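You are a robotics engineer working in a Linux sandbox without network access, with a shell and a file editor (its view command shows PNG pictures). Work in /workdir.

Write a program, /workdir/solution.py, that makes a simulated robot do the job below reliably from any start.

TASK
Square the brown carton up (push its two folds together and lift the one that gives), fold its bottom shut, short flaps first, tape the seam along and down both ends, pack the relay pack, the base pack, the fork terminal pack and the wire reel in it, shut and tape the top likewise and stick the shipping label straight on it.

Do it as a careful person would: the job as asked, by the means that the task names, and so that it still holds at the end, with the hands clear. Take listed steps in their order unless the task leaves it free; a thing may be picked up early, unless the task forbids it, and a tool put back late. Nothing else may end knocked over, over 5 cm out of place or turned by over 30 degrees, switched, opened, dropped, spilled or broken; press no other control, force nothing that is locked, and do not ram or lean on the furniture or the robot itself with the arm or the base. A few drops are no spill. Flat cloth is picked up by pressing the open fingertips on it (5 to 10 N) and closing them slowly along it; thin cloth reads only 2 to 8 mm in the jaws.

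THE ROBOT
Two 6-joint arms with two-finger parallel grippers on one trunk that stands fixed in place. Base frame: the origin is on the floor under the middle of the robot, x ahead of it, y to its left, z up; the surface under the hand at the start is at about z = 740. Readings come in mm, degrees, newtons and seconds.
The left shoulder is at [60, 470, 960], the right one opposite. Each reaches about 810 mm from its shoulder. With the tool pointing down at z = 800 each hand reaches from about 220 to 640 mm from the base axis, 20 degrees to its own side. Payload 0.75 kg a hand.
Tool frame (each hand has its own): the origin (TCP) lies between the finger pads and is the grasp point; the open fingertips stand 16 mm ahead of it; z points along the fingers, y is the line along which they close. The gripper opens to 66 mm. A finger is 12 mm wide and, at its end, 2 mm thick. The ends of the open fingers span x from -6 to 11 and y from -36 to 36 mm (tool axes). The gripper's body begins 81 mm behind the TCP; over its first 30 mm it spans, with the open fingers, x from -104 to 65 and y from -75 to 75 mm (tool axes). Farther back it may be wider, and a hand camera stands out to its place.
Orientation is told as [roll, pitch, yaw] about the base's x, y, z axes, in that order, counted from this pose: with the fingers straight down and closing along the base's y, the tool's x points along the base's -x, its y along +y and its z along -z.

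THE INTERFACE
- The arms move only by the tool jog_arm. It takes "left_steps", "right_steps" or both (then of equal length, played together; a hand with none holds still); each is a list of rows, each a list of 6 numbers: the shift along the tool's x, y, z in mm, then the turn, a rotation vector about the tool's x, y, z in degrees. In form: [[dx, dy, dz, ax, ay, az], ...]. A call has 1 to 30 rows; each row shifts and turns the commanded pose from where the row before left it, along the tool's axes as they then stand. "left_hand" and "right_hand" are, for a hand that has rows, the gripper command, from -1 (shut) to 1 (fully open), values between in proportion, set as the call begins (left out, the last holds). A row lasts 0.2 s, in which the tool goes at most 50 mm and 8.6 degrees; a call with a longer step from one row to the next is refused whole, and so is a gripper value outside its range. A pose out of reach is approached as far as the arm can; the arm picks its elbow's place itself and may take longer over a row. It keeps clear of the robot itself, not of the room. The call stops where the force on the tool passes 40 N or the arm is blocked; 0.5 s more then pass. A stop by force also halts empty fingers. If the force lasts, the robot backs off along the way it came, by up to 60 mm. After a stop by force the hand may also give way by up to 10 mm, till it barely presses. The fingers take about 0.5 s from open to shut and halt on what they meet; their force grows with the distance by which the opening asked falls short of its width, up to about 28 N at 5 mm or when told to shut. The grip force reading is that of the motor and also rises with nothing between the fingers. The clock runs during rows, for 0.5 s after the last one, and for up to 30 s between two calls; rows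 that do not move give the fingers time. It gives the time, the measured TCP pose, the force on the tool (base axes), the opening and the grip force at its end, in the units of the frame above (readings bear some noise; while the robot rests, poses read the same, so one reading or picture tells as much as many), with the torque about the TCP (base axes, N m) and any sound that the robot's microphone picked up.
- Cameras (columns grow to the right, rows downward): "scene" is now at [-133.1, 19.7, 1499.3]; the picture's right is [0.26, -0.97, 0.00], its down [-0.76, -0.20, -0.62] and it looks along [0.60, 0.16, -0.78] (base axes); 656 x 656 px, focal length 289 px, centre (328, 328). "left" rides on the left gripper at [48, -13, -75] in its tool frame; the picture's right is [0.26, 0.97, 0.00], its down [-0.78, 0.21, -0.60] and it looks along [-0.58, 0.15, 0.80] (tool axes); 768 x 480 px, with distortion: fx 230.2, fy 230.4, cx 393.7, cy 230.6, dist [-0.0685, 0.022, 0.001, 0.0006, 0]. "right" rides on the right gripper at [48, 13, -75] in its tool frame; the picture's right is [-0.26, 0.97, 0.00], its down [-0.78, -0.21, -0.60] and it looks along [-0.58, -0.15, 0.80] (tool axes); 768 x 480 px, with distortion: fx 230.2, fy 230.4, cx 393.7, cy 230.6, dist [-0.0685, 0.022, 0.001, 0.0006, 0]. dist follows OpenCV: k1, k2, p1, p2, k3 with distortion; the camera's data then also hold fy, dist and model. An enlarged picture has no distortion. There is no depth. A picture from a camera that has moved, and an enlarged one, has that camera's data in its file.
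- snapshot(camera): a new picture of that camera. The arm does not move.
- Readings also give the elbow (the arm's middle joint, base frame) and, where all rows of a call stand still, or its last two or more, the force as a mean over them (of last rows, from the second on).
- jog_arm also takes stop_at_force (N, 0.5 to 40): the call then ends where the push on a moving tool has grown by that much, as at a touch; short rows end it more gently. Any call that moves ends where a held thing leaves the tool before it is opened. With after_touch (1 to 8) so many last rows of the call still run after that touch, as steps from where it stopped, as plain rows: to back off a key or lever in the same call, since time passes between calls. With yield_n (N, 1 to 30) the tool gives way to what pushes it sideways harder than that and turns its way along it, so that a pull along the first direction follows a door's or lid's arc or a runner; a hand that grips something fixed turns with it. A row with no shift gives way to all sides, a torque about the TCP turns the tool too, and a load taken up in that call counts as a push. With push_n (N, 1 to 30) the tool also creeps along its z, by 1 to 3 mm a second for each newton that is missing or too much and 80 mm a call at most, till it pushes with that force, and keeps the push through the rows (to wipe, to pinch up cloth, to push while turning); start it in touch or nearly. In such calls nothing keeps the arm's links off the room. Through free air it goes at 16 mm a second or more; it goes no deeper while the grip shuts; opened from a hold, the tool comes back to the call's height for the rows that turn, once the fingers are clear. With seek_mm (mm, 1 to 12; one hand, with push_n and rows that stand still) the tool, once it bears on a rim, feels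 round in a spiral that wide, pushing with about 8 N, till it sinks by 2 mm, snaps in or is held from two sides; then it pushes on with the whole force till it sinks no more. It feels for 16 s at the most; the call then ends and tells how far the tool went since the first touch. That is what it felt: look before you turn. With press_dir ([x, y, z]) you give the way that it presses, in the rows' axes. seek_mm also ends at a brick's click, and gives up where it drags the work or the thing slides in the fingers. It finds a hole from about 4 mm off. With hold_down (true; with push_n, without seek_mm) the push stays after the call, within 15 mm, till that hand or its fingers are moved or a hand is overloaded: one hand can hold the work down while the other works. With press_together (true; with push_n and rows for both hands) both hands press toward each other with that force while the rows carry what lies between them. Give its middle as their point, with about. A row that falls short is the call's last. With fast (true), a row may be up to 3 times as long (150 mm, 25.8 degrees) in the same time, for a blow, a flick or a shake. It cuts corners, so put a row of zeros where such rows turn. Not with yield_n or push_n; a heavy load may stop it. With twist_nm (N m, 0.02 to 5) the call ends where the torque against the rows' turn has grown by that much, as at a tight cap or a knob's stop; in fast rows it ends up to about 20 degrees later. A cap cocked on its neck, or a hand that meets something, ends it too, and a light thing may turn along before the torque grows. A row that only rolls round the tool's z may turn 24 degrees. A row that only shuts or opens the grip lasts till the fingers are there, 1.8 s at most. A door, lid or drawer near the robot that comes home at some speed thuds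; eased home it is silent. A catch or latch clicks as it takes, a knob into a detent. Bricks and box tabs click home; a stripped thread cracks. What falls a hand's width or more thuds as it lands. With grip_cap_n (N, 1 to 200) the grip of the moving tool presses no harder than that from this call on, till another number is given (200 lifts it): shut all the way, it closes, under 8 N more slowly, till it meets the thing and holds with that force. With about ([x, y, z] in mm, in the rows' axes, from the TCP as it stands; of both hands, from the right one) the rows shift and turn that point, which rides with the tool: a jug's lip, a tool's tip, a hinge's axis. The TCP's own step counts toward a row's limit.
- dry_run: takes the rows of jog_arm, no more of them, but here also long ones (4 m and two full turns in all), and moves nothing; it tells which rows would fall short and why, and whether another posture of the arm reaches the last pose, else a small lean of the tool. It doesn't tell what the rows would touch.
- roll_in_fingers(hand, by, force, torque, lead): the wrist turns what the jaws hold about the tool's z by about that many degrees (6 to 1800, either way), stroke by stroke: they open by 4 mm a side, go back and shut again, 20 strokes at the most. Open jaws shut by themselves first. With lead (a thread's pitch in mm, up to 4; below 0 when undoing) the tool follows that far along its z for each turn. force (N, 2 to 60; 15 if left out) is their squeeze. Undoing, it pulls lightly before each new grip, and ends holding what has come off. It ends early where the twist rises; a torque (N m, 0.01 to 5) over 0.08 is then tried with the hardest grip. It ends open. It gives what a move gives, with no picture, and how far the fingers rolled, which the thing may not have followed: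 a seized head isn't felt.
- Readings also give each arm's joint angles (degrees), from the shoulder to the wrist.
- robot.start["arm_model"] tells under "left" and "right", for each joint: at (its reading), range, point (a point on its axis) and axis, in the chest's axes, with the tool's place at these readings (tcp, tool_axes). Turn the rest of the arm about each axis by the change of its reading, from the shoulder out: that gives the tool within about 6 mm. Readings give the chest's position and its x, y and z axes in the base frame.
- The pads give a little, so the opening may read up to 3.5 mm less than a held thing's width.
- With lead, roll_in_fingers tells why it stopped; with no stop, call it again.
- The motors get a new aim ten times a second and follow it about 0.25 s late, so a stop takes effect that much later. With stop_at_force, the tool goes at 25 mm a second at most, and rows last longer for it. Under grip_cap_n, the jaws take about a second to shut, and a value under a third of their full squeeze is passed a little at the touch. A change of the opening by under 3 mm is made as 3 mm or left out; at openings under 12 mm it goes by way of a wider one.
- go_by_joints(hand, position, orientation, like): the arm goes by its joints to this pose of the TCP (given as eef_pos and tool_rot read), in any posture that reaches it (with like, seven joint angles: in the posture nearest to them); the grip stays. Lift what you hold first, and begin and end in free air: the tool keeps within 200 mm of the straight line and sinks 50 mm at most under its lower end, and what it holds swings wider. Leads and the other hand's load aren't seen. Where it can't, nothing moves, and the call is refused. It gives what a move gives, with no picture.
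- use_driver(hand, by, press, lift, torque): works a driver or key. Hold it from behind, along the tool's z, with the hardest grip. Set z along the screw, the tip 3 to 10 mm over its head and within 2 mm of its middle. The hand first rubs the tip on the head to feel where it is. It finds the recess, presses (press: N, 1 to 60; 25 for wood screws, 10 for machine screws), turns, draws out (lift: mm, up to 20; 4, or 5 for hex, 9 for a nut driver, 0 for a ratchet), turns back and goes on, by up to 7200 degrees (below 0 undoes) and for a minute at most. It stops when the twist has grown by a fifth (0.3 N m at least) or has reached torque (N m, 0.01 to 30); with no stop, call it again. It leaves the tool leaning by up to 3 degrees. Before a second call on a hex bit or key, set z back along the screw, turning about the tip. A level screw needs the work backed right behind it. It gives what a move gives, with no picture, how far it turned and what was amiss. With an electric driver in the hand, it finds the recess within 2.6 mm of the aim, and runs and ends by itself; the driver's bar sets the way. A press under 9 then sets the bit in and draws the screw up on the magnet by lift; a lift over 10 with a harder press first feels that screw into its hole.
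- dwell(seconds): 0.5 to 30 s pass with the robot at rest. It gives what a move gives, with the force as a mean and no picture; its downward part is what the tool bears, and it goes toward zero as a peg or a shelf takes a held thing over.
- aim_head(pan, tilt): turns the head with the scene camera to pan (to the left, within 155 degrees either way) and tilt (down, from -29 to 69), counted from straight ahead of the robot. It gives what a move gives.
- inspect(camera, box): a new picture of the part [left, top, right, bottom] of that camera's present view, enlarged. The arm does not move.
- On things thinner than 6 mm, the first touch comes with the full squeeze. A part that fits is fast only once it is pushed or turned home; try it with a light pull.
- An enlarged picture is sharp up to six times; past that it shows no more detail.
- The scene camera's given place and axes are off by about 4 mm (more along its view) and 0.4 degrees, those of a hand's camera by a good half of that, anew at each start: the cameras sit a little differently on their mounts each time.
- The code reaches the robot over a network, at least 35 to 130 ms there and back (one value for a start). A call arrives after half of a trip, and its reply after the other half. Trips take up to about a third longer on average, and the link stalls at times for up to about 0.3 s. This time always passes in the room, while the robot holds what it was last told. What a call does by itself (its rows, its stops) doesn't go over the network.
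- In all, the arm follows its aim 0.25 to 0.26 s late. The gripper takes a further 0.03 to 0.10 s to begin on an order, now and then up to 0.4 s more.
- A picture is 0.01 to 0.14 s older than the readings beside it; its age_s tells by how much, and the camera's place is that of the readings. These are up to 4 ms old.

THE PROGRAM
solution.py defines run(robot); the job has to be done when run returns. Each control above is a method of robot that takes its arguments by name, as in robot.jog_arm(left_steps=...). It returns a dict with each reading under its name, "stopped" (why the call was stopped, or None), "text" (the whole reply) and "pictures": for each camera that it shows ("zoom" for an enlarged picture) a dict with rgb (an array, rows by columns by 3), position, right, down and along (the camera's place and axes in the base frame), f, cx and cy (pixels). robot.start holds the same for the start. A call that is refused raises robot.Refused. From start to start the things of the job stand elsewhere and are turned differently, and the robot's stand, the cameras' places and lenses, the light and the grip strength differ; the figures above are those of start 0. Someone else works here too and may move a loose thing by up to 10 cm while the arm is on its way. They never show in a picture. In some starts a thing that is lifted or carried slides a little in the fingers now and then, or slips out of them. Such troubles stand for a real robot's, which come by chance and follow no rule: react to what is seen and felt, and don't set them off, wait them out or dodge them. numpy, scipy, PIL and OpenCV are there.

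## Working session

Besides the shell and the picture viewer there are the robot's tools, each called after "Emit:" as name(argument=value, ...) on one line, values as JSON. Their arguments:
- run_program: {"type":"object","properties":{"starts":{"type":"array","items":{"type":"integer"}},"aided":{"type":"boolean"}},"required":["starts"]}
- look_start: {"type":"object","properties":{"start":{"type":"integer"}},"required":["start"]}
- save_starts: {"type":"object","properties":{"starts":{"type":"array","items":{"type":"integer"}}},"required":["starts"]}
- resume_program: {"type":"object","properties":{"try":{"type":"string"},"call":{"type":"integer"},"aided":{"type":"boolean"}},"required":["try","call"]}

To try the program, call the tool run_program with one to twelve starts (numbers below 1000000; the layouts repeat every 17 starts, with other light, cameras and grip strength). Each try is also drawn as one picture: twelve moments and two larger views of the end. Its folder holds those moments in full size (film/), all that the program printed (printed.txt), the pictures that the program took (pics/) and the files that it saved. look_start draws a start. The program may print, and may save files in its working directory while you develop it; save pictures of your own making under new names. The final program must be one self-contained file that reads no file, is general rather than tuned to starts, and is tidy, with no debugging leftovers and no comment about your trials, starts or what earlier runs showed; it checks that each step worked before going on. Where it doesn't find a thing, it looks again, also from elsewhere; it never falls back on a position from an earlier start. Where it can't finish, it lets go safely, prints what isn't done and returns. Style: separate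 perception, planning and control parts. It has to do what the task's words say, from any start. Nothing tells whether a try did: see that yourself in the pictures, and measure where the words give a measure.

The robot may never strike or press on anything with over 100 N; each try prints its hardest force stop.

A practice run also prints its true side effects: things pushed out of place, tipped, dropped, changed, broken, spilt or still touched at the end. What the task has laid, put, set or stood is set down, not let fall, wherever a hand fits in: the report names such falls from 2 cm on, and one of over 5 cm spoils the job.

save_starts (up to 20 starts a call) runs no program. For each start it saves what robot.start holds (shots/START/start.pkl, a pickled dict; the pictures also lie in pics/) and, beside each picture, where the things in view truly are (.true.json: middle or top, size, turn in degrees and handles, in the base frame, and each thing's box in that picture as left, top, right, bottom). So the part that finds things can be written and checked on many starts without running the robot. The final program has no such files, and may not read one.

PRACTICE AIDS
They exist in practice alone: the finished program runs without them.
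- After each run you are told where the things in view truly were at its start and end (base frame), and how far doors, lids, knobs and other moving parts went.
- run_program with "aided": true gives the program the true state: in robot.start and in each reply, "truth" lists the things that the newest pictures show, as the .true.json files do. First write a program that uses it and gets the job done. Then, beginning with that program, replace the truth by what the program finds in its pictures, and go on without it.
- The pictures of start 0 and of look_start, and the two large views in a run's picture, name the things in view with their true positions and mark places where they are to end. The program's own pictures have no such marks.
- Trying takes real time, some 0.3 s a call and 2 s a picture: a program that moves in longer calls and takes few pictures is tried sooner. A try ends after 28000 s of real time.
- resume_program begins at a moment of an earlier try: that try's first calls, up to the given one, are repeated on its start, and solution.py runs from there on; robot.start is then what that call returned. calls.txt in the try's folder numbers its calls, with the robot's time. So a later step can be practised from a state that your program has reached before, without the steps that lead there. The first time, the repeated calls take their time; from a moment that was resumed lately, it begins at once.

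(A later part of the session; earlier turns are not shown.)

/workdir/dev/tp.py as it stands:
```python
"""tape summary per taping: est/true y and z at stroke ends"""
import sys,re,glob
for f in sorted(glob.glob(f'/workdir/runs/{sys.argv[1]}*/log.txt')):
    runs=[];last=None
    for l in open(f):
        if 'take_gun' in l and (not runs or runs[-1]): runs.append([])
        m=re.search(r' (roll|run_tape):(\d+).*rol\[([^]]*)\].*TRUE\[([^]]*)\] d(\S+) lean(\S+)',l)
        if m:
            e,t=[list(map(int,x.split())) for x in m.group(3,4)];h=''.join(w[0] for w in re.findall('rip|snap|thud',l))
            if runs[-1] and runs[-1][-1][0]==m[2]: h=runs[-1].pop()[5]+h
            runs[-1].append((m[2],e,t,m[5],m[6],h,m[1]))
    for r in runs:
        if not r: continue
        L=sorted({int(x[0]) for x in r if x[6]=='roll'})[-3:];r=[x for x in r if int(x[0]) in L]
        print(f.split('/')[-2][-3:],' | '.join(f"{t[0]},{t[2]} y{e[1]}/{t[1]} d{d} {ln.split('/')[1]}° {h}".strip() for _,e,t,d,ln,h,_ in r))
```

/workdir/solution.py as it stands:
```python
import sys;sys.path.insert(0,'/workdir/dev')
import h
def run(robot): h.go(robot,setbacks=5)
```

Emit:
run_program(starts=[205,206,213,214,215,216,217,218,219,220,227], aided=true)

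```text
start 205: the program ran to its end; ended at 1534 s after 648 calls; force stops 0; side effects: none; picture: runs/118_start205/film.png
truly, at the start (base frame, mm): brown carton middle [414.0, -168.0, 742.0], turned -78.0 degrees; relay pack middle [311.0, 44.0, 759.0], turned -142.0 degrees; brown carton inside top [371.0, -177.0, 818.0], turned -78.0 degrees; base pack middle [291.0, 203.0, 757.0], turned -17.0 degrees; fork terminal pack middle [425.0, 63.0, 755.0], turned -165.0 degrees; wire reel middle [409.0, 227.0, 758.0], turned 12.0 degrees; shipping label middle [531.0, 107.0, 815.0], turned -103.0 degrees; brown carton left bottom flap middle [324.0, -151.0, 748.0], turned to 0.0 degrees (shut 90.0, open 0.0); brown carton left wall middle [407.0, -134.0, 748.0], turned to 2.0 degrees (shut 90.0, open 0.0); brown carton front bottom flap middle [327.0, -186.0, 742.0], turned to 0.0 degrees (shut 90.0, open 0.0); brown carton left top flap middle [490.0, -117.0, 748.0], turned to 0.0 degrees (shut 90.0, open 0.0); brown carton back bottom flap middle [358.0, -333.0, 751.0], turned to 0.0 degrees (shut 90.0, open 0.0); brown carton back wall middle [445.0, -315.0, 751.0], turned to 178.0 degrees (shut 90.0, open 0.0); brown carton front top flap middle [501.0, -150.0, 742.0], turned to 0.0 degrees (shut 90.0, open 0.0); label feeder middle [557.0, 101.0, 777.0], turned -103.0 degrees; brown carton back top flap middle [532.0, -297.0, 751.0], turned to 0.0 degrees (shut 90.0, open 0.0)
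truly, at the end (base frame, mm): brown carton middle [297.0, -133.0, 792.0], turned 159.0 degrees; base pack middle [367.0, -82.0, 764.0], turned 159.0 degrees; fork terminal pack middle [344.0, -38.0, 797.0], turned 157.0 degrees; wire reel middle [318.0, -95.0, 800.0], turned -101.0 degrees; shipping label middle [336.0, -34.0, 845.0], turned -112.0 degrees; red tape gun middle [461.0, -506.0, 769.0], turned 13.0 degrees
truly, parts that move: brown carton left bottom flap turns from 90 (shut) to 0 (open) degrees: 0 at the start, 0 to 144 on the way, 89.7 at the end; brown carton left wall turns from 90 (shut) to 0 (open) degrees: 2 at the start, 2 to 135 on the way, 91.3 at the end; brown carton front bottom flap turns from 90 (shut) to 0 (open) degrees: 0 at the start, -41.1 to 90.3 on the way, 90 at the end; brown carton left top flap turns from 90 (shut) to 0 (open) degrees: 0 at the start, -1.4 to 138.9 on the way, 90 at the end; brown carton back bottom flap turns from 90 (shut) to 0 (open) degrees: 0 at the start, -0.3 to 90.4 on the way, 90 at the end; brown carton back wall turns from 90 (shut) to 0 (open) degrees: 178 at the start, 45 to 178 on the way, 88.7 at the end; brown carton front top flap turns from 90 (shut) to 0 (open) degrees: 0 at the start, -71.2 to 90.3 on the way, 90.2 at the end; brown carton back top flap turns from 90 (shut) to 0 (open) degrees: 0 at the start, -71.3 to 90.3 on the way, 90.3 at the end
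setback 302 no tape was laid on the seam tape:2216 run_tape:2279
DONE
0:0, 1:82,94,106,117,128,139, 2:145,157,168, 3:169,203, 4:204,215, 5:216,237, 6:238,252, 7:253, 8:269,317,390, 9:393, 10:409,429, 11:430,447, 12:449,464, 13:466,484, 14:486,503, 15:505,521, 16:522,535, 17:536, 18:553,617, 19:620, 20:637, end 648 1602s

start 206: the program ran to its end; ended at 1366 s after 596 calls; force stops 0; side effects: none; picture: runs/118_start206/film.png
truly, at the start (base frame, mm): brown carton middle [450.0, -225.0, 742.0], turned -90.0 degrees; relay pack middle [348.0, -65.0, 759.0], turned -176.0 degrees; brown carton inside top [405.0, -225.0, 818.0], turned -90.0 degrees; base pack middle [324.0, 39.0, 757.0], turned 8.0 degrees; fork terminal pack middle [480.0, 166.0, 755.0], turned 121.0 degrees; wire reel middle [430.0, 78.0, 758.0], turned 77.0 degrees; shipping label middle [580.0, 10.0, 815.0], turned -90.0 degrees; brown carton left bottom flap middle [365.0, -190.0, 748.0], turned to 0.0 degrees (shut 90.0, open 0.0); brown carton front bottom flap middle [361.0, -225.0, 742.0], turned to 0.0 degrees (shut 90.0, open 0.0); brown carton left wall middle [450.0, -190.0, 748.0], turned to 2.0 degrees (shut 90.0, open 0.0); brown carton back bottom flap middle [361.0, -375.0, 751.0], turned to 0.0 degrees (shut 90.0, open 0.0); brown carton back wall middle [450.0, -375.0, 751.0], turned to 178.0 degrees (shut 90.0, open 0.0); brown carton left top flap middle [535.0, -190.0, 748.0], turned to 0.0 degrees (shut 90.0, open 0.0); label feeder middle [606.0, 10.0, 777.0], turned -90.0 degrees; brown carton front top flap middle [539.0, -225.0, 742.0], turned to 0.0 degrees (shut 90.0, open 0.0); brown carton back top flap middle [539.0, -375.0, 751.0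], turned to 0.0 degrees (shut 90.0, open 0.0)
truly, at the end (base frame, mm): brown carton middle [339.0, -138.0, 792.0], turned 161.0 degrees; fork terminal pack middle [370.0, -44.0, 796.0], turned -21.0 degrees; wire reel middle [364.0, -103.0, 806.0], turned -19.0 degrees; shipping label middle [375.0, -43.0, 845.0], turned -109.0 degrees; red tape gun middle [479.0, -619.0, 769.0], turned 9.0 degrees
truly, parts that move: brown carton left bottom flap turns from 90 (shut) to 0 (open) degrees: 0 at the start, 0 to 150.1 on the way, 89.7 at the end; brown carton front bottom flap turns from 90 (shut) to 0 (open) degrees: 0 at the start, -0.1 to 90.6 on the way, 90 at the end; brown carton left wall turns from 90 (shut) to 0 (open) degrees: 2 at the start, 2 to 135 on the way, 89.5 at the end; brown carton back bottom flap turns from 90 (shut) to 0 (open) degrees: 0 at the start, 0 to 90.5 on the way, 90 at the end; brown carton back wall turns from 90 (shut) to 0 (open) degrees: 178 at the start, 45 to 178 on the way, 90.5 at the end; brown carton left top flap turns from 90 (shut) to 0 (open) degrees: 0 at the start, 0 to 138.8 on the way, 91 at the end; brown carton front top flap turns from 90 (shut) to 0 (open) degrees: 0 at the start, -73 to 90.5 on the way, 90.4 at the end; brown carton back top flap turns from 90 (shut) to 0 (open) degrees: 0 at the start, -74 to 90.5 on the way, 90.4 at the end
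DONE
0:0, 1:80,92,106,117,131, 2:137,145,156, 3:157,195, 4:196,209, 5:210,230, 6:231,245, 7:246, 8:263,321, 9:324, 10:338,358,374, 11:375,392, 12:394,410, 13:412,428, 14:430,447, 15:457,473, 16:474,487, 17:488, 18:506,565, 19:568, 20:585, end 596 1426s

start 213: the program ran to its end; ended at 1360 s after 569 calls; force stops 0; side effects: none; picture: runs/118_start213/film.png
truly, at the start (base frame, mm): brown carton middle [319.0, -131.0, 742.0], turned -85.0 degrees; relay pack middle [319.0, 125.0, 759.0], turned 112.0 degrees; brown carton inside top [275.0, -135.0, 818.0], turned -85.0 degrees; base pack middle [349.0, 268.0, 757.0], turned -25.0 degrees; fork terminal pack middle [437.0, 69.0, 755.0], turned -109.0 degrees; wire reel middle [583.0, -3.0, 758.0], turned -156.0 degrees; shipping label middle [556.0, 141.0, 815.0], turned -88.0 degrees; brown carton left wall middle [316.0, -96.0, 748.0], turned to 2.0 degrees (shut 90.0, open 0.0); brown carton left top flap middle [400.0, -88.0, 748.0], turned to 0.0 degrees (shut 90.0, open 0.0); brown carton front top flap middle [407.0, -122.0, 742.0], turned to 0.0 degrees (shut 90.0, open 0.0); brown carton left bottom flap middle [231.0, -104.0, 748.0], turned to 0.0 degrees (shut 90.0, open 0.0); brown carton front bottom flap middle [231.0, -139.0, 742.0], turned to 0.0 degrees (shut 90.0, open 0.0); brown carton back wall middle [333.0, -280.0, 751.0], turned to 178.0 degrees (shut 90.0, open 0.0); brown carton back top flap middle [422.0, -271.0, 751.0], turned to 0.0 degrees (shut 90.0, open 0.0); brown carton back bottom flap middle [245.0, -288.0, 751.0], turned to 0.0 degrees (shut 90.0, open 0.0); label feeder middle [582.0, 142.0, 777.0], turned -88.0 degrees
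truly, at the end (base frame, mm): brown carton middle [313.0, -129.0, 792.0], turned 161.0 degrees; base pack middle [373.0, -76.0, 765.0], turned 160.0 degrees; fork terminal pack middle [344.0, -34.0, 796.0], turned 162.0 degrees; wire reel middle [321.0, -91.0, 800.0], turned 128.0 degrees; shipping label middle [349.0, -31.0, 845.0], turned -110.0 degrees; red tape gun middle [435.0, -563.0, 769.0], turned 25.0 degrees
truly, parts that move: brown carton left wall turns from 90 (shut) to 0 (open) degrees: 2 at the start, 2 to 135 on the way, 89.2 at the end; brown carton left top flap turns from 90 (shut) to 0 (open) degrees: 0 at the start, -1.1 to 138.9 on the way, 90 at the end; brown carton front top flap turns from 90 (shut) to 0 (open) degrees: 0 at the start, -73.9 to 90.4 on the way, 90.3 at the end; brown carton left bottom flap turns from 90 (shut) to 0 (open) degrees: 0 at the start, 0 to 145 on the way, 89.7 at the end; brown carton front bottom flap turns from 90 (shut) to 0 (open) degrees: 0 at the start, -1.1 to 90.5 on the way, 90 at the end; brown carton back wall turns from 90 (shut) to 0 (open) degrees: 178 at the start, 45 to 178 on the way, 90.8 at the end; brown carton back top flap turns from 90 (shut) to 0 (open) degrees: 0 at the start, -73.3 to 90.4 on the way, 90.3 at the end; brown carton back bottom flap turns from 90 (shut) to 0 (open) degrees: 0 at the start, -1.2 to 90.4 on the way, 90 at the end
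DONE
0:0, 1:82,93,104,119,136,149, 2:155,164, 3:165,201, 4:202,214, 5:215,235, 6:236,250, 7:251, 8:266,323, 9:326, 10:340,360, 11:361,376, 12:378,396, 13:398,417, 14:419,435, 15:437,453, 16:454,467, 17:468, 18:484,538, 19:541, 20:558, end 569 1416s

start 214: the program ran to its end; ended at 1282 s after 562 calls; force stops 0; side effects: none; picture: runs/118_start214/film.png
truly, at the start (base frame, mm): brown carton middle [475.0, -16.0, 742.0], turned -96.0 degrees; relay pack middle [403.0, 147.0, 759.0], turned -83.0 degrees; brown carton inside top [430.0, -11.0, 818.0], turned -96.0 degrees; base pack middle [348.0, 294.0, 757.0], turned -166.0 degrees; fork terminal pack middle [436.0, 254.0, 755.0], turned -13.0 degrees; wire reel middle [490.0, 353.0, 758.0], turned 61.0 degrees; shipping label middle [575.0, 216.0, 815.0], turned -96.0 degrees; brown carton back bottom flap middle [371.0, -156.0, 751.0], turned to 0.0 degrees (shut 90.0, open 0.0); brown carton front bottom flap middle [386.0, -6.0, 742.0], turned to 0.0 degrees (shut 90.0, open 0.0); brown carton left bottom flap middle [394.0, 28.0, 748.0], turned to 0.0 degrees (shut 90.0, open 0.0); brown carton back wall middle [459.0, -165.0, 751.0], turned to 178.0 degrees (shut 90.0, open 0.0); brown carton left wall middle [479.0, 19.0, 748.0], turned to 2.0 degrees (shut 90.0, open 0.0); brown carton back top flap middle [547.0, -174.0, 751.0], turned to 0.0 degrees (shut 90.0, open 0.0); brown carton front top flap middle [563.0, -25.0, 742.0], turned to 0.0 degrees (shut 90.0, open 0.0); brown carton left top flap middle [563.0, 10.0, 748.0], turned to 0.0 degrees (shut 90.0, open 0.0); label feeder middle [601.0, 214.0, 777.0], turned -96.0 degrees
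truly, at the end (base frame, mm): brown carton middle [340.0, -130.0, 792.0], turned 160.0 degrees; relay pack middle [339.0, -56.0, 765.0], turned 158.0 degrees; base pack middle [408.0, -86.0, 764.0], turned 163.0 degrees; fork terminal pack middle [380.0, -34.0, 797.0], turned 155.0 degrees; wire reel middle [368.0, -91.0, 806.0], turned -20.0 degrees; shipping label middle [381.0, -30.0, 845.0], turned -110.0 degrees; red tape gun middle [475.0, -422.0, 769.0], turned 3.0 degrees
truly, parts that move: brown carton back bottom flap turns from 90 (shut) to 0 (open) degrees: 0 at the start, -1.6 to 90.3 on the way, 90 at the end; brown carton front bottom flap turns from 90 (shut) to 0 (open) degrees: 0 at the start, -0.6 to 90.4 on the way, 90 at the end; brown carton left bottom flap turns from 90 (shut) to 0 (open) degrees: 0 at the start, 0 to 148.7 on the way, 89.7 at the end; brown carton back wall turns from 90 (shut) to 0 (open) degrees: 178 at the start, 45 to 178 on the way, 88.1 at the end; brown carton left wall turns from 90 (shut) to 0 (open) degrees: 2 at the start, 2 to 135 on the way, 91.9 at the end; brown carton back top flap turns from 90 (shut) to 0 (open) degrees: 0 at the start, -72.9 to 90.3 on the way, 90.3 at the end; brown carton front top flap turns from 90 (shut) to 0 (open) degrees: 0 at the start, -72.3 to 90.4 on the way, 90.2 at the end; brown carton left top flap turns from 90 (shut) to 0 (open) degrees: 0 at the start, -1.2 to 138.9 on the way, 90 at the end
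setback 118 something slipped from the fingers make_room:2023 move:1711 follow:1680
DONE
0:0, 1:84,97,109,122,133, 2:139,149, 3:150,185, 4:186,197, 5:198,218, 6:219,235, 7:236, 8:252,306, 9:309, 10:321,341, 11:342,362, 12:364,381, 13:383,398, 14:400,417, 15:427,443, 16:444,457, 17:458, 18:473,528, 19:531, 20:551, end 562 1378s

start 215: the program ran to its end; ended at 1321 s after 558 calls; force stops 0; side effects: none; picture: runs/118_start215/film.png
truly, at the start (base frame, mm): brown carton middle [383.0, -163.0, 742.0], turned -88.0 degrees; relay pack middle [385.0, 180.0, 759.0], turned -170.0 degrees; brown carton inside top [338.0, -165.0, 818.0], turned -88.0 degrees; base pack middle [305.0, 193.0, 757.0], turned -1.0 degrees; fork terminal pack middle [342.0, 51.0, 755.0], turned -112.0 degrees; wire reel middle [492.0, 17.0, 758.0], turned 99.0 degrees; shipping label middle [509.0, 136.0, 815.0], turned -75.0 degrees; brown carton back wall middle [387.0, -313.0, 751.0], turned to 178.0 degrees (shut 90.0, open 0.0); brown carton back top flap middle [476.0, -310.0, 751.0], turned to 0.0 degrees (shut 90.0, open 0.0); brown carton left wall middle [382.0, -128.0, 748.0], turned to 2.0 degrees (shut 90.0, open 0.0); brown carton front top flap middle [472.0, -161.0, 742.0], turned to 0.0 degrees (shut 90.0, open 0.0); brown carton left top flap middle [467.0, -126.0, 748.0], turned to 0.0 degrees (shut 90.0, open 0.0); brown carton back bottom flap middle [298.0, -316.0, 751.0], turned to 0.0 degrees (shut 90.0, open 0.0); brown carton front bottom flap middle [294.0, -166.0, 742.0], turned to 0.0 degrees (shut 90.0, open 0.0); brown carton left bottom flap middle [297.0, -131.0, 748.0], turned to 0.0 degrees (shut 90.0, open 0.0); carton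 leaflet middle [743.0, -195.0, 873.0], turned -94.0 degrees
truly, at the end (base frame, mm): brown carton middle [306.0, -134.0, 792.0], turned 161.0 degrees; relay pack middle [304.0, -55.0, 765.0], turned 163.0 degrees; base pack middle [373.0, -78.0, 764.0], turned 161.0 degrees; wire reel middle [322.0, -101.0, 800.0], turned -8.0 degrees; shipping label middle [342.0, -31.0, 845.0], turned -109.0 degrees; red tape gun middle [511.0, -608.0, 769.0], turned 13.0 degrees
truly, parts that move: brown carton back wall turns from 90 (shut) to 0 (open) degrees: 178 at the start, 45 to 178 on the way, 90.9 at the end; brown carton back top flap turns from 90 (shut) to 0 (open) degrees: 0 at the start, -73.6 to 90.4 on the way, 90.3 at the end; brown carton left wall turns from 90 (shut) to 0 (open) degrees: 2 at the start, 2 to 135 on the way, 89.1 at the end; brown carton front top flap turns from 90 (shut) to 0 (open) degrees: 0 at the start, -72.5 to 90.4 on the way, 90.3 at the end; brown carton left top flap turns from 90 (shut) to 0 (open) degrees: 0 at the start, -2.3 to 138.9 on the way, 90 at the end; brown carton back bottom flap turns from 90 (shut) to 0 (open) degrees: 0 at the start, -1.2 to 90.3 on the way, 90 at the end; brown carton front bottom flap turns from 90 (shut) to 0 (open) degrees: 0 at the start, -1.4 to 90.4 on the way, 90 at the end; brown carton left bottom flap turns from 90 (shut) to 0 (open) degrees: 0 at the start, 0 to 149.7 on the way, 89.7 at the end
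DONE
0:0, 1:82,94,105,118,132, 2:138,148, 3:149,183, 4:184,196, 5:197,218, 6:219,233, 7:234, 8:250,305, 9:308, 10:320,340, 11:341,356, 12:358,374, 13:376,392, 14:400,418, 15:420,436, 16:437,450, 17:451, 18:466,526, 19:529, 20:547, end 558 1402s

start 216: the program ran to its end; ended at 1401 s after 613 calls; force stops 0; side effects: none; picture: runs/118_start216/film.png
truly, at the start (base frame, mm): brown carton middle [362.0, -249.0, 742.0], turned -81.0 degrees; relay pack middle [332.0, -56.0, 759.0], turned -85.0 degrees; brown carton inside top [318.0, -256.0, 818.0], turned -81.0 degrees; base pack middle [356.0, 39.0, 757.0], turned -93.0 degrees; fork terminal pack middle [455.0, -35.0, 755.0], turned -87.0 degrees; wire reel middle [327.0, 144.0, 758.0], turned 130.0 degrees; shipping label middle [527.0, 74.0, 815.0], turned -89.0 degrees; brown carton back wall middle [384.0, -398.0, 751.0], turned to 178.0 degrees (shut 90.0, open 0.0); brown carton back bottom flap middle [296.0, -411.0, 751.0], turned to 0.0 degrees (shut 90.0, open 0.0); label feeder middle [553.0, 74.0, 777.0], turned -89.0 degrees; brown carton left wall middle [356.0, -215.0, 748.0], turned to 2.0 degrees (shut 90.0, open 0.0); brown carton front bottom flap middle [274.0, -263.0, 742.0], turned to 0.0 degrees (shut 90.0, open 0.0); brown carton back top flap middle [472.0, -384.0, 751.0], turned to 0.0 degrees (shut 90.0, open 0.0); brown carton left bottom flap middle [272.0, -227.0, 748.0], turned to 0.0 degrees (shut 90.0, open 0.0); brown carton front top flap middle [450.0, -236.0, 742.0], turned to 0.0 degrees (shut 90.0, open 0.0); brown carton left top flap middle [440.0, -202.0, 748.0], turned to 0.0 degrees (shut 90.0, open 0.0)
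truly, at the end (base frame, mm): brown carton middle [312.0, -130.0, 792.0], turned 160.0 degrees; relay pack middle [307.0, -53.0, 765.0], turned -18.0 degrees; base pack middle [372.0, -81.0, 765.0], turned 160.0 degrees; fork terminal pack middle [348.0, -29.0, 796.0], turned 161.0 degrees; wire reel middle [320.0, -93.0, 800.0], turned 23.0 degrees; shipping label middle [345.0, -30.0, 845.0], turned -110.0 degrees; red tape gun middle [444.0, -628.0, 769.0], turned -8.0 degrees
truly, parts that move: brown carton back wall turns from 90 (shut) to 0 (open) degrees: 178 at the start, 45 to 178 on the way, 90.6 at the end; brown carton back bottom flap turns from 90 (shut) to 0 (open) degrees: 0 at the start, -1.5 to 90.4 on the way, 90 at the end; brown carton left wall turns from 90 (shut) to 0 (open) degrees: 2 at the start, 2 to 135 on the way, 89.4 at the end; brown carton front bottom flap turns from 90 (shut) to 0 (open) degrees: 0 at the start, -1.4 to 90.5 on the way, 90 at the end; brown carton back top flap turns from 90 (shut) to 0 (open) degrees: 0 at the start, -72.3 to 90.1 on the way, 90.1 at the end; brown carton left bottom flap turns from 90 (shut) to 0 (open) degrees: 0 at the start, 0 to 148.2 on the way, 89.7 at the end; brown carton front top flap turns from 90 (shut) to 0 (open) degrees: 0 at the start, -72.9 to 90.4 on the way, 90.3 at the end; brown carton left top flap turns from 90 (shut) to 0 (open) degrees: 0 at the start, -0.6 to 138.9 on the way, 90 at the end
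setback 424 something slipped from the fingers pack:2341 move:1711 follow:1680
DONE
0:0, 1:80,92,107,120,135,148, 2:154,161,172, 3:173,210, 4:211,223, 5:224,245, 6:246,260, 7:261, 8:277,334, 9:337, 10:353,373, 11:374,390, 12:392,410, 13:412,428,446, 14:456,473, 15:475,491, 16:492,505, 17:506, 18:523,580, 19:583, 20:602, end 613 1458s

start 217: the program ran to its end; ended at 1391 s after 595 calls; force stops 0; side effects: none; picture: runs/118_start217/film.png
truly, at the start (base frame, mm): brown carton middle [450.0, -175.0, 742.0], turned -90.0 degrees; relay pack middle [451.0, 211.0, 759.0], turned 49.0 degrees; brown carton inside top [405.0, -175.0, 818.0], turned -90.0 degrees; base pack middle [374.0, 5.0, 757.0], turned 25.0 degrees; fork terminal pack middle [553.0, 175.0, 755.0], turned 1.0 degrees; wire reel middle [481.0, 38.0, 758.0], turned 31.0 degrees; shipping label middle [580.0, 60.0, 815.0], turned -90.0 degrees; brown carton left bottom flap middle [365.0, -140.0, 748.0], turned to 0.0 degrees (shut 90.0, open 0.0); brown carton front bottom flap middle [361.0, -175.0, 742.0], turned to 0.0 degrees (shut 90.0, open 0.0); brown carton left wall middle [450.0, -140.0, 748.0], turned to 2.0 degrees (shut 90.0, open 0.0); brown carton back bottom flap middle [361.0, -325.0, 751.0], turned to 0.0 degrees (shut 90.0, open 0.0); brown carton back wall middle [450.0, -325.0, 751.0], turned to 178.0 degrees (shut 90.0, open 0.0); brown carton left top flap middle [535.0, -140.0, 748.0], turned to 0.0 degrees (shut 90.0, open 0.0); brown carton front top flap middle [539.0, -175.0, 742.0], turned to 0.0 degrees (shut 90.0, open 0.0); brown carton back top flap middle [539.0, -325.0, 751.0], turned to 0.0 degrees (shut 90.0, open 0.0)
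truly, at the end (base frame, mm): brown carton middle [349.0, -129.0, 792.0], turned 161.0 degrees; relay pack middle [347.0, -51.0, 765.0], turned -18.0 degrees; base pack middle [414.0, -74.0, 765.0], turned -19.0 degrees; fork terminal pack middle [388.0, -29.0, 797.0], turned -19.0 degrees; wire reel middle [360.0, -90.0, 800.0], turned -79.0 degrees; shipping label middle [384.0, -30.0, 845.0], turned -108.0 degrees; red tape gun middle [477.0, -567.0, 769.0], turned 10.0 degrees
truly, parts that move: brown carton left bottom flap turns from 90 (shut) to 0 (open) degrees: 0 at the start, 0 to 151.5 on the way, 89.7 at the end; brown carton front bottom flap turns from 90 (shut) to 0 (open) degrees: 0 at the start, -1.4 to 90.3 on the way, 90 at the end; brown carton left wall turns from 90 (shut) to 0 (open) degrees: 2 at the start, 2 to 135 on the way, 89.6 at the end; brown carton back bottom flap turns from 90 (shut) to 0 (open) degrees: 0 at the start, -1.7 to 90.3 on the way, 90 at the end; brown carton back wall turns from 90 (shut) to 0 (open) degrees: 178 at the start, 45 to 178 on the way, 90.4 at the end; brown carton left top flap turns from 90 (shut) to 0 (open) degrees: 0 at the start, -1.2 to 139 on the way, 90 at the end; brown carton front top flap turns from 90 (shut) to 0 (open) degrees: 0 at the start, -71.2 to 90.4 on the way, 90.3 at the end; brown carton back top flap turns from 90 (shut) to 0 (open) degrees: 0 at the start, -72.3 to 90.4 on the way, 90.3 at the end
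setback 130 something slipped from the fingers make_room:2023 move:1711 follow:1680
setback 142 something slipped from the fingers make_room:2023 move:1711 follow:1680
DONE
0:0, 1:82,94,109,123,134,146,158, 2:164,171,181, 3:182,215, 4:216,228, 5:229,249, 6:250,264, 7:265, 8:281,341, 9:344, 10:356,377, 11:378,394, 12:396,411, 13:413,431, 14:433,452, 15:454,470, 16:471,484, 17:485, 18:501,559, 19:562, 20:583, end 594 1434s

start 218: the program ran to its end; ended at 1331 s after 572 calls; force stops 0; side effects: none; picture: runs/118_start218/film.png
truly, at the start (base frame, mm): relay pack middle [309.0, -97.0, 759.0], turned 89.0 degrees; brown carton inside top [322.0, -311.0, 818.0], turned -64.0 degrees; base pack middle [318.0, 149.0, 757.0], turned 12.0 degrees; fork terminal pack middle [416.0, -7.0, 755.0], turned 121.0 degrees; wire reel middle [526.0, 81.0, 758.0], turned -66.0 degrees; shipping label middle [573.0, -49.0, 815.0], turned -95.0 degrees; brown carton front bottom flap middle [282.0, -330.0, 742.0], turned to 0.0 degrees (shut 90.0, open 0.0); brown carton left bottom flap middle [271.0, -297.0, 748.0], turned to 0.0 degrees (shut 90.0, open 0.0); brown carton back bottom flap middle [348.0, -465.0, 751.0], turned to 0.0 degrees (shut 90.0, open 0.0); brown carton left wall middle [347.0, -260.0, 748.0], turned to 2.0 degrees (shut 90.0, open 0.0); brown carton back wall middle [428.0, -426.0, 751.0], turned to 178.0 degrees (shut 90.0, open 0.0); brown carton left top flap middle [423.0, -223.0, 748.0], turned to 0.0 degrees (shut 90.0, open 0.0); brown carton front top flap middle [442.0, -252.0, 742.0], turned to 0.0 degrees (shut 90.0, open 0.0); brown carton back top flap middle [508.0, -387.0, 751.0], turned to 0.0 degrees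 (shut 90.0, open 0.0)
truly, at the end (base frame, mm): brown carton middle [293.0, -147.0, 792.0], turned 155.0 degrees; base pack middle [359.0, -107.0, 765.0], turned -23.0 degrees; fork terminal pack middle [335.0, -59.0, 796.0], turned -25.0 degrees; wire reel middle [305.0, -112.0, 800.0], turned -178.0 degrees; shipping label middle [339.0, -53.0, 845.0], turned -114.0 degrees; red tape gun middle [453.0, -707.0, 769.0], turned 30.0 degrees
truly, parts that move: brown carton front bottom flap turns from 90 (shut) to 0 (open) degrees: 0 at the start, 0 to 90.6 on the way, 90 at the end; brown carton left bottom flap turns from 90 (shut) to 0 (open) degrees: 0 at the start, 0 to 146.5 on the way, 89.7 at the end; brown carton back bottom flap turns from 90 (shut) to 0 (open) degrees: 0 at the start, 0 to 90.3 on the way, 90 at the end; brown carton left wall turns from 90 (shut) to 0 (open) degrees: 2 at the start, 2 to 135 on the way, 90.1 at the end; brown carton back wall turns from 90 (shut) to 0 (open) degrees: 178 at the start, 45 to 178 on the way, 89.9 at the end; brown carton left top flap turns from 90 (shut) to 0 (open) degrees: 0 at the start, -0.3 to 138.6 on the way, 90.4 at the end; brown carton front top flap turns from 90 (shut) to 0 (open) degrees: 0 at the start, -72 to 90.4 on the way, 90.3 at the end; brown carton back top flap turns from 90 (shut) to 0 (open) degrees: 0 at the start, -72.6 to 90.4 on the way, 90.4 at the end
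DONE
0:0, 1:80,91,106,119,133, 2:139,146,153,163, 3:164,198, 4:199,210, 5:211,232, 6:233,247, 7:248, 8:266,326, 9:329, 10:341,361, 11:362,378, 12:380,396, 13:398,414, 14:416,433, 15:435,451, 16:452,466, 17:467, 18:484,540, 19:543, 20:561, end 572 1415s

start 219: the program ran to its end; ended at 1283 s after 550 calls; force stops 0; side effects: none; picture: runs/118_start219/film.png
truly, at the start (base frame, mm): brown carton middle [400.0, -175.0, 742.0], turned -90.0 degrees; relay pack middle [312.0, 54.0, 759.0], turned 12.0 degrees; brown carton inside top [355.0, -175.0, 818.0], turned -90.0 degrees; base pack middle [346.0, 180.0, 757.0], turned -156.0 degrees; fork terminal pack middle [425.0, 30.0, 755.0], turned -93.0 degrees; wire reel middle [434.0, 217.0, 758.0], turned -106.0 degrees; shipping label middle [530.0, 60.0, 815.0], turned -90.0 degrees; brown carton front bottom flap middle [311.0, -175.0, 742.0], turned to 0.0 degrees (shut 90.0, open 0.0); brown carton left wall middle [400.0, -140.0, 748.0], turned to 2.0 degrees (shut 90.0, open 0.0); brown carton left bottom flap middle [315.0, -140.0, 748.0], turned to 0.0 degrees (shut 90.0, open 0.0); brown carton back wall middle [400.0, -325.0, 751.0], turned to 178.0 degrees (shut 90.0, open 0.0); brown carton back bottom flap middle [311.0, -325.0, 751.0], turned to 0.0 degrees (shut 90.0, open 0.0); brown carton left top flap middle [485.0, -140.0, 748.0], turned to 0.0 degrees (shut 90.0, open 0.0); brown carton front top flap middle [489.0, -175.0, 742.0], turned to 0.0 degrees (shut 90.0, open 0.0); brown carton back top flap middle [489.0, -325.0, 751.0], turned to 0.0 degrees (shut 90.0, open 0.0); label feeder middle [556.0, 60.0, 777.0], turned -90.0 degrees
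truly, at the end (base frame, mm): brown carton middle [320.0, -126.0, 792.0], turned 163.0 degrees; base pack middle [384.0, -71.0, 765.0], turned 164.0 degrees; fork terminal pack middle [354.0, -28.0, 797.0], turned 163.0 degrees; wire reel middle [330.0, -89.0, 800.0], turned 153.0 degrees; shipping label middle [350.0, -27.0, 845.0], turned -108.0 degrees; red tape gun middle [427.0, -568.0, 769.0], turned 10.0 degrees
truly, parts that move: brown carton front bottom flap turns from 90 (shut) to 0 (open) degrees: 0 at the start, -0.1 to 90.5 on the way, 90 at the end; brown carton left wall turns from 90 (shut) to 0 (open) degrees: 2 at the start, 2 to 134.9 on the way, 89.3 at the end; brown carton left bottom flap turns from 90 (shut) to 0 (open) degrees: 0 at the start, 0 to 147.3 on the way, 89.7 at the end; brown carton back wall turns from 90 (shut) to 0 (open) degrees: 178 at the start, 45.1 to 178 on the way, 90.7 at the end; brown carton back bottom flap turns from 90 (shut) to 0 (open) degrees: 0 at the start, -0.2 to 90.4 on the way, 90 at the end; brown carton left top flap turns from 90 (shut) to 0 (open) degrees: 0 at the start, -0.7 to 138.8 on the way, 90 at the end; brown carton front top flap turns from 90 (shut) to 0 (open) degrees: 0 at the start, -72.6 to 90.3 on the way, 90.2 at the end; brown carton back top flap turns from 90 (shut) to 0 (open) degrees: 0 at the start, -73.5 to 90.3 on the way, 90.3 at the end
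DONE
0:0, 1:82,95,106,119,130, 2:136,147, 3:148,183, 4:184,195, 5:196,216, 6:217,230, 7:231, 8:246,304, 9:307, 10:319,339, 11:340,355, 12:357,372, 13:374,389, 14:391,408, 15:410,426, 16:427,441, 17:442, 18:459,516, 19:519, 20:539, end 550 1388s

start 220: the program ran to its end; ended at 1644 s after 758 calls; force stops 0; side effects: none; picture: runs/118_start220/film.png
truly, at the start (base frame, mm): brown carton middle [352.0, -179.0, 742.0], turned -93.0 degrees; relay pack middle [304.0, 82.0, 759.0], turned -95.0 degrees; brown carton inside top [308.0, -177.0, 818.0], turned -93.0 degrees; base pack middle [403.0, 233.0, 757.0], turned 103.0 degrees; fork terminal pack middle [414.0, 15.0, 755.0], turned 156.0 degrees; wire reel middle [525.0, 138.0, 758.0], turned -33.0 degrees; shipping label middle [514.0, 19.0, 815.0], turned -89.0 degrees; brown carton back top flap middle [434.0, -333.0, 751.0], turned to 0.0 degrees (shut 90.0, open 0.0); brown carton back wall middle [345.0, -329.0, 751.0], turned to 178.0 degrees (shut 90.0, open 0.0); brown carton front top flap middle [441.0, -184.0, 742.0], turned to 0.0 degrees (shut 90.0, open 0.0); brown carton left top flap middle [439.0, -148.0, 748.0], turned to 0.0 degrees (shut 90.0, open 0.0); brown carton left wall middle [354.0, -144.0, 748.0], turned to 2.0 degrees (shut 90.0, open 0.0); brown carton back bottom flap middle [256.0, -324.0, 751.0], turned to 0.0 degrees (shut 90.0, open 0.0); brown carton front bottom flap middle [264.0, -175.0, 742.0], turned to 0.0 degrees (shut 90.0, open 0.0); brown carton left bottom flap middle [269.0, -140.0, 748.0], turned to 0.0 degrees (shut 90.0, open 0.0); label feeder middle [540.0, 19.0, 777.0], turned -89.0 degrees
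truly, at the end (base frame, mm): brown carton middle [314.0, -145.0, 792.0], turned 159.0 degrees; base pack middle [372.0, -101.0, 765.0], turned -20.0 degrees; wire reel middle [340.0, -106.0, 806.0], turned 160.0 degrees; shipping label middle [514.0, 19.0, 815.0], turned -89.0 degrees; red tape gun middle [548.0, -424.0, 767.0], turned -135.0 degrees
truly, parts that move: brown carton back top flap turns from 90 (shut) to 0 (open) degrees: 0 at the start, -72.8 to 90.4 on the way, 90.1 at the end; brown carton back wall turns from 90 (shut) to 0 (open) degrees: 178 at the start, 45 to 178 on the way, 90.7 at the end; brown carton front top flap turns from 90 (shut) to 0 (open) degrees: 0 at the start, -73 to 90.4 on the way, 90.4 at the end; brown carton left top flap turns from 90 (shut) to 0 (open) degrees: 0 at the start, 0 to 138.8 on the way, 90.3 at the end; brown carton left wall turns from 90 (shut) to 0 (open) degrees: 2 at the start, 2 to 135 on the way, 89.3 at the end; brown carton back bottom flap turns from 90 (shut) to 0 (open) degrees: 0 at the start, -1.2 to 90.4 on the way, 90 at the end; brown carton front bottom flap turns from 90 (shut) to 0 (open) degrees: 0 at the start, -1.2 to 90.4 on the way, 90 at the end; brown carton left bottom flap turns from 90 (shut) to 0 (open) degrees: 0 at the start, 0 to 145.4 on the way, 89.7 at the end
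setback 89 something slipped from the fingers make_room:2023 move:1711 follow:1680
setback 604 something slipped from the fingers tape:2216 run_tape:2271 move:1711
setback 644 the long flaps are not held down tape:2209 persist:1951 persist:1946
setback 674 the tape gun is not seen as expected tape:2210 take_gun:2224 lying_gun:1881
setback 722 the tape gun is not seen as expected tape:2210 take_gun:2224 lying_gun:1881
setback 758 the long flaps are not held down tape:2209 persist:1951 persist:1946
GAVE UP taping the top 
0:0, 1:82,93,108,123,134,145,160, 2:166,177, 3:178,215, 4:216,229, 5:230,250, 6:251,264, 7:265, 8:280,339, 9:342, 10:354,374, 11:375,392, 12:394,410, 13:412,428, 14:430,449, 15:459,475, 16:476,490, 17:491, 18:506,562,610,644,678,726, end 758 1710s

start 227: the program ran to its end; ended at 1386 s after 603 calls; force stops 0; side effects: none; picture: runs/118_start227/film.png
truly, at the start (base frame, mm): relay pack middle [360.0, 25.0, 759.0], turned 49.0 degrees; brown carton inside top [458.0, -202.0, 818.0], turned -120.0 degrees; base pack middle [394.0, 216.0, 757.0], turned 76.0 degrees; fork terminal pack middle [479.0, 27.0, 755.0], turned 42.0 degrees; wire reel middle [345.0, -131.0, 758.0], turned 85.0 degrees; shipping label middle [596.0, 54.0, 815.0], turned -84.0 degrees; brown carton back bottom flap middle [345.0, -311.0, 751.0], turned to 0.0 degrees (shut 90.0, open 0.0); brown carton front bottom flap middle [420.0, -180.0, 742.0], turned to 0.0 degrees (shut 90.0, open 0.0); brown carton left bottom flap middle [440.0, -152.0, 748.0], turned to 0.0 degrees (shut 90.0, open 0.0); brown carton back wall middle [422.0, -355.0, 751.0], turned to 178.0 degrees (shut 90.0, open 0.0); brown carton left wall middle [514.0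, -194.0, 748.0], turned to 2.0 degrees (shut 90.0, open 0.0); label feeder middle [622.0, 56.0, 777.0], turned -84.0 degrees; brown carton back top flap middle [500.0, -399.0, 751.0], turned to 0.0 degrees (shut 90.0, open 0.0); brown carton front top flap middle [574.0, -268.0, 742.0], turned to 0.0 degrees (shut 90.0, open 0.0); brown carton left top flap middle [588.0, -236.0, 748.0], turned to 0.0 degrees (shut 90.0, open 0.0)
truly, at the end (base frame, mm): brown carton middle [355.0, -139.0, 792.0], turned 161.0 degrees; relay pack middle [353.0, -59.0, 765.0], turned -16.0 degrees; base pack middle [423.0, -85.0, 764.0], turned -15.0 degrees; fork terminal pack middle [396.0, -37.0, 797.0], turned -22.0 degrees; shipping label middle [391.0, -35.0, 845.0], turned -107.0 degrees; red tape gun middle [553.0, -596.0, 769.0], turned -11.0 degrees
truly, parts that move: brown carton back bottom flap turns from 90 (shut) to 0 (open) degrees: 0 at the start, -1.5 to 90.5 on the way, 90 at the end; brown carton front bottom flap turns from 90 (shut) to 0 (open) degrees: 0 at the start, -1.4 to 90.6 on the way, 90 at the end; brown carton left bottom flap turns from 90 (shut) to 0 (open) degrees: 0 at the start, 0 to 147.2 on the way, 89.7 at the end; brown carton back wall turns from 90 (shut) to 0 (open) degrees: 178 at the start, 45 to 178 on the way, 90.2 at the end; brown carton left wall turns from 90 (shut) to 0 (open) degrees: 2 at the start, 2 to 135 on the way, 89.7 at the end; brown carton back top flap turns from 90 (shut) to 0 (open) degrees: 0 at the start, -72.8 to 90.4 on the way, 90.3 at the end; brown carton front top flap turns from 90 (shut) to 0 (open) degrees: 0 at the start, -73.2 to 90.4 on the way, 90.3 at the end; brown carton left top flap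 turns from 90 (shut) to 0 (open) degrees: 0 at the start, -1.5 to 138.8 on the way, 90 at the end
setback 99 the fork terminal pack was moved make_room:2022 take_item:2006
DONE
0:0, 1:82,94,103,118,130,144, 2:150,158,165,176, 3:177,213, 4:214,226, 5:227,247, 6:248,262, 7:263, 8:279,340, 9:343, 10:357,377, 11:378,398, 12:400,415, 13:417,433, 14:435,456, 15:466,482, 16:483,496, 17:497, 18:512,568, 19:571, 20:592, end 603 1469s
```

```bash
cd /workdir; cp dev/sol.py solution.py; python3 dev/tp.py 118 | sed -E 's/ y(-?[0-9]+)\// y/g; s/ -?[0-9]+°//g' | cut -c1-200
```

```text
205 128,-31 y-48 d6 | 118,10 y-41 d11 | 131,45 y-24 d-0 | 91,16 y-1 d2 | 66,9 y-14 d3
205 125,-38 y0 d6 r | 126,1 y0 d11 rr | 130,40 y-1 d1 r | 97,17 y8 d3 r | 67,15 y7 d4 r | 68,16 y8 d5 | -97,16 y8 d6 rrrrr | -128,-10 y12 d0 r | -127,-27 y12 d0 r | -147,59 y14 d1
205 131,-39 y2 d7 r | 130,1 y-3 d11 r | 133,36 y-8 d0 | 97,15 y2 d3 r | 67,15 y1 d5 r | 67,16 y0 d6 | -99,14 y2 d6 rrrrr | -122,-17 y6 d-4 r | -124,-33 y-2 d-4 | -135,46 y3 d-2
206 130,-38 y3 d6 r | 129,-2 y-1 d10 r | 131,41 y-2 d0 | 97,15 y2 d3 r | 67,14 y3 d5 r | 67,15 y3 d6 | -96,15 y1 d8 rrrrr | -121,-19 y0 d-2 r | -117,-43 y0 d-4 r | -142,38 y2 d-3
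206 127,-42 y5 d7 r | 126,-5 y2 d10 r | 131,34 y2 d2 | 93,14 y5 d3 r | 64,15 y4 d5 r | 62,14 y3 d6 | -99,16 y-2 d9 rrrrr | -125,-13 y-1 d1 r | -126,-35 y2 d1 r | -137,51 y1 d2
213 131,-47 y1 d4 r | 129,-10 y2 d7 r | 134,31 y-2 d-0 | 104,15 y5 d4 r | 75,14 y3 d5 r | 74,14 y5 d6 r | -87,15 y-1 d8 rrrr | -119,-22 y-6 d-2 r | -119,-47 y-5 d-3 r | -134,38 y-3 d-3
213 127,-52 y1 d5 rsr | 127,-17 y-1 d8 srr | 131,22 y2 d1 | 109,14 y4 d5 r | 81,15 y2 d6 r | 80,16 y4 d7 | -87,15 y-2 d8 rrrrr | -121,-16 y-1 d1 r | -120,-31 y1 d1 | -127,48 y2 d1
214 125,-45 y0 d6 | 124,-7 y0 d10 rr | 136,32 y6 d2 | 96,13 y4 d4 r | 71,15 y1 d7 r | 70,15 y1 d8 | -96,15 y2 d9 rrrrr | -128,-17 y5 d2 r | -128,-36 y7 d2 r | -146,48 y10 d2
214 130,-50 y2 d7 | 129,-12 y-1 d10 rr | 136,28 y0 d1 | 101,15 y3 d5 r | 73,15 y4 d7 r | 73,15 y4 d8 | -92,16 y1 d10 rrrrr | -123,-24 y-5 d-3 r | -123,-55 y-5 d-5 rsr | -142,28 y-2 d-5
215 132,-43 y1 d5 r | 131,-8 y0 d8 r | 133,35 y-1 d1 | 98,15 y6 d3 r | 66,15 y4 d3 r | 65,15 y6 d4 | -97,14 y4 d4 rrrrr | -118,-19 y1 d-1 r | -116,-44 y0 d-2 r | -134,41 y2 d-2
215 127,-41 y1 d5 r | 126,-6 y4 d8 r | 130,34 y5 d1 | 95,15 y5 d3 r | 65,15 y5 d4 r | 64,15 y3 d6 | -100,15 y6 d7 rrrrr | -127,-13 y6 d1 r | -125,-29 y10 d1 r | -140,47 y7 d-0
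216 129,-40 y3 d5 r | 131,-2 y4 d8 r | 129,44 y4 d1 r | 92,16 y4 d3 r | 66,16 y5 d4 rr | 64,15 y4 d5 | -98,14 y1 d6 rrrrr | -122,-17 y-2 d-2 r | -124,-41 y-5 d-3 r | -144,44 y1 d-3
216 126,-43 y-5 d5 r | 126,-4 y1 d7 r | 133,31 y0 d2 | 94,15 y-1 d3 r | 63,14 y-3 d3 r | 64,16 y-1 d5 | -102,15 y0 d5 rrrrr | -125,-10 y0 d1 r | -126,-32 y-1 d1 r | -139,54 y1 d1
217 130,-42 y2 d7 r | 128,-5 y-1 d11 r | 134,38 y2 d1 | 99,14 y3 d2 r | 73,15 y2 d4 r | 71,16 y3 d5 | -94,14 y1 d5 rrrrr | -123,-12 y3 d1 r | -124,-36 y5 d1 r | -142,52 y6 d1
217 128,-45 y5 d6 r | 129,-9 y-1 d10 r | 134,29 y1 d1 | 100,16 y5 d3 r | 71,16 y5 d5 r | 68,14 y7 d5 | -93,15 y10 d7 rrrrr | -125,-12 y7 d0 r | -124,-36 y11 d0 r | -137,50 y10 d0
218 129,-36 y1 d6 r | 119,8 y7 d9 r | 131,44 y2 d1 | 97,16 y5 d4 r | 68,16 y3 d6 r | 67,14 y6 d6 | -96,14 y9 d7 rrrrr | -122,-16 y3 d-2 r | -119,-43 y5 d-3 r | -140,43 y9 d-3
218 128,-41 y1 d6 r | 128,-2 y0 d10 r | 132,35 y0 d1 | 96,13 y2 d3 r | 68,15 y1 d5 r | 68,16 y2 d6 | -96,16 y1 d7 rrrrr | -124,-18 y5 d-3 r | -124,-35 y2 d-4 | -135,48 y4 d-1
219 131,-41 y1 d6 r | 130,-4 y2 d8 r | 133,37 y-1 d0 | 97,14 y5 d3 r | 71,15 y4 d5 r | 70,14 y5 d6 | -94,14 y0 d7 rrrrr | -120,-22 y-3 d-3 r | -117,-44 y-3 d-3 r | -138,40 y1 d-3
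219 125,-48 y5 d5 r | 126,-10 y3 d8 r | 132,28 y6 d1 | 102,14 y6 d3 r | 74,15 y6 d5 r | 73,15 y7 d7 | -91,16 y3 d7 rrrrr | -117,-13 y7 d1 r | -116,-33 y10 d1 r | -128,52 y9 d1
220 131,-40 y1 d5 r | 130,-2 y2 d8 r | 137,38 y-3 d2 | 98,15 y7 d3 r | 70,16 y3 d4 r | 69,15 y5 d5 | -91,15 y7 d6 rrrrr | -112,-16 y6 d-0 r | -107,-39 y6 d-1 rr | -135,46 y10 d-1
220 128,-51 y-1 d5 r | 127,-15 y1 d7 srr | 128,18 y2 d0 | 119,9 y2 d4 r | 86,15 y9 d7 r | 83,14 y12 d7 | -80,14 y16 d7 rrrrr | -127,-23 y21 d-2 | -126,-38 y21 d-2 | -139,40 y22 d-1
227 129,-41 y0 d5 r | 128,-6 y-1 d8 r | 128,37 y-3 d0 | 92,15 y6 d3 r | 64,14 y3 d3 r | 63,15 y1 d4 | -100,15 y1 d5 rrrrr | -124,-20 y1 d-1 r | -124,-39 y2 d-1 r | -147,42 y3 d-1
227 128,-48 y1 d6 r | 126,-13 y0 d8 r | 126,25 y1 d1 | 98,15 y7 d3 r | 69,15 y4 d4 r | 68,14 y5 d5 | -93,14 y9 d6 rrrrr | -126,-13 y8 d1 r | -126,-36 y11 d1 r | -142,49 y11 d1 r
```

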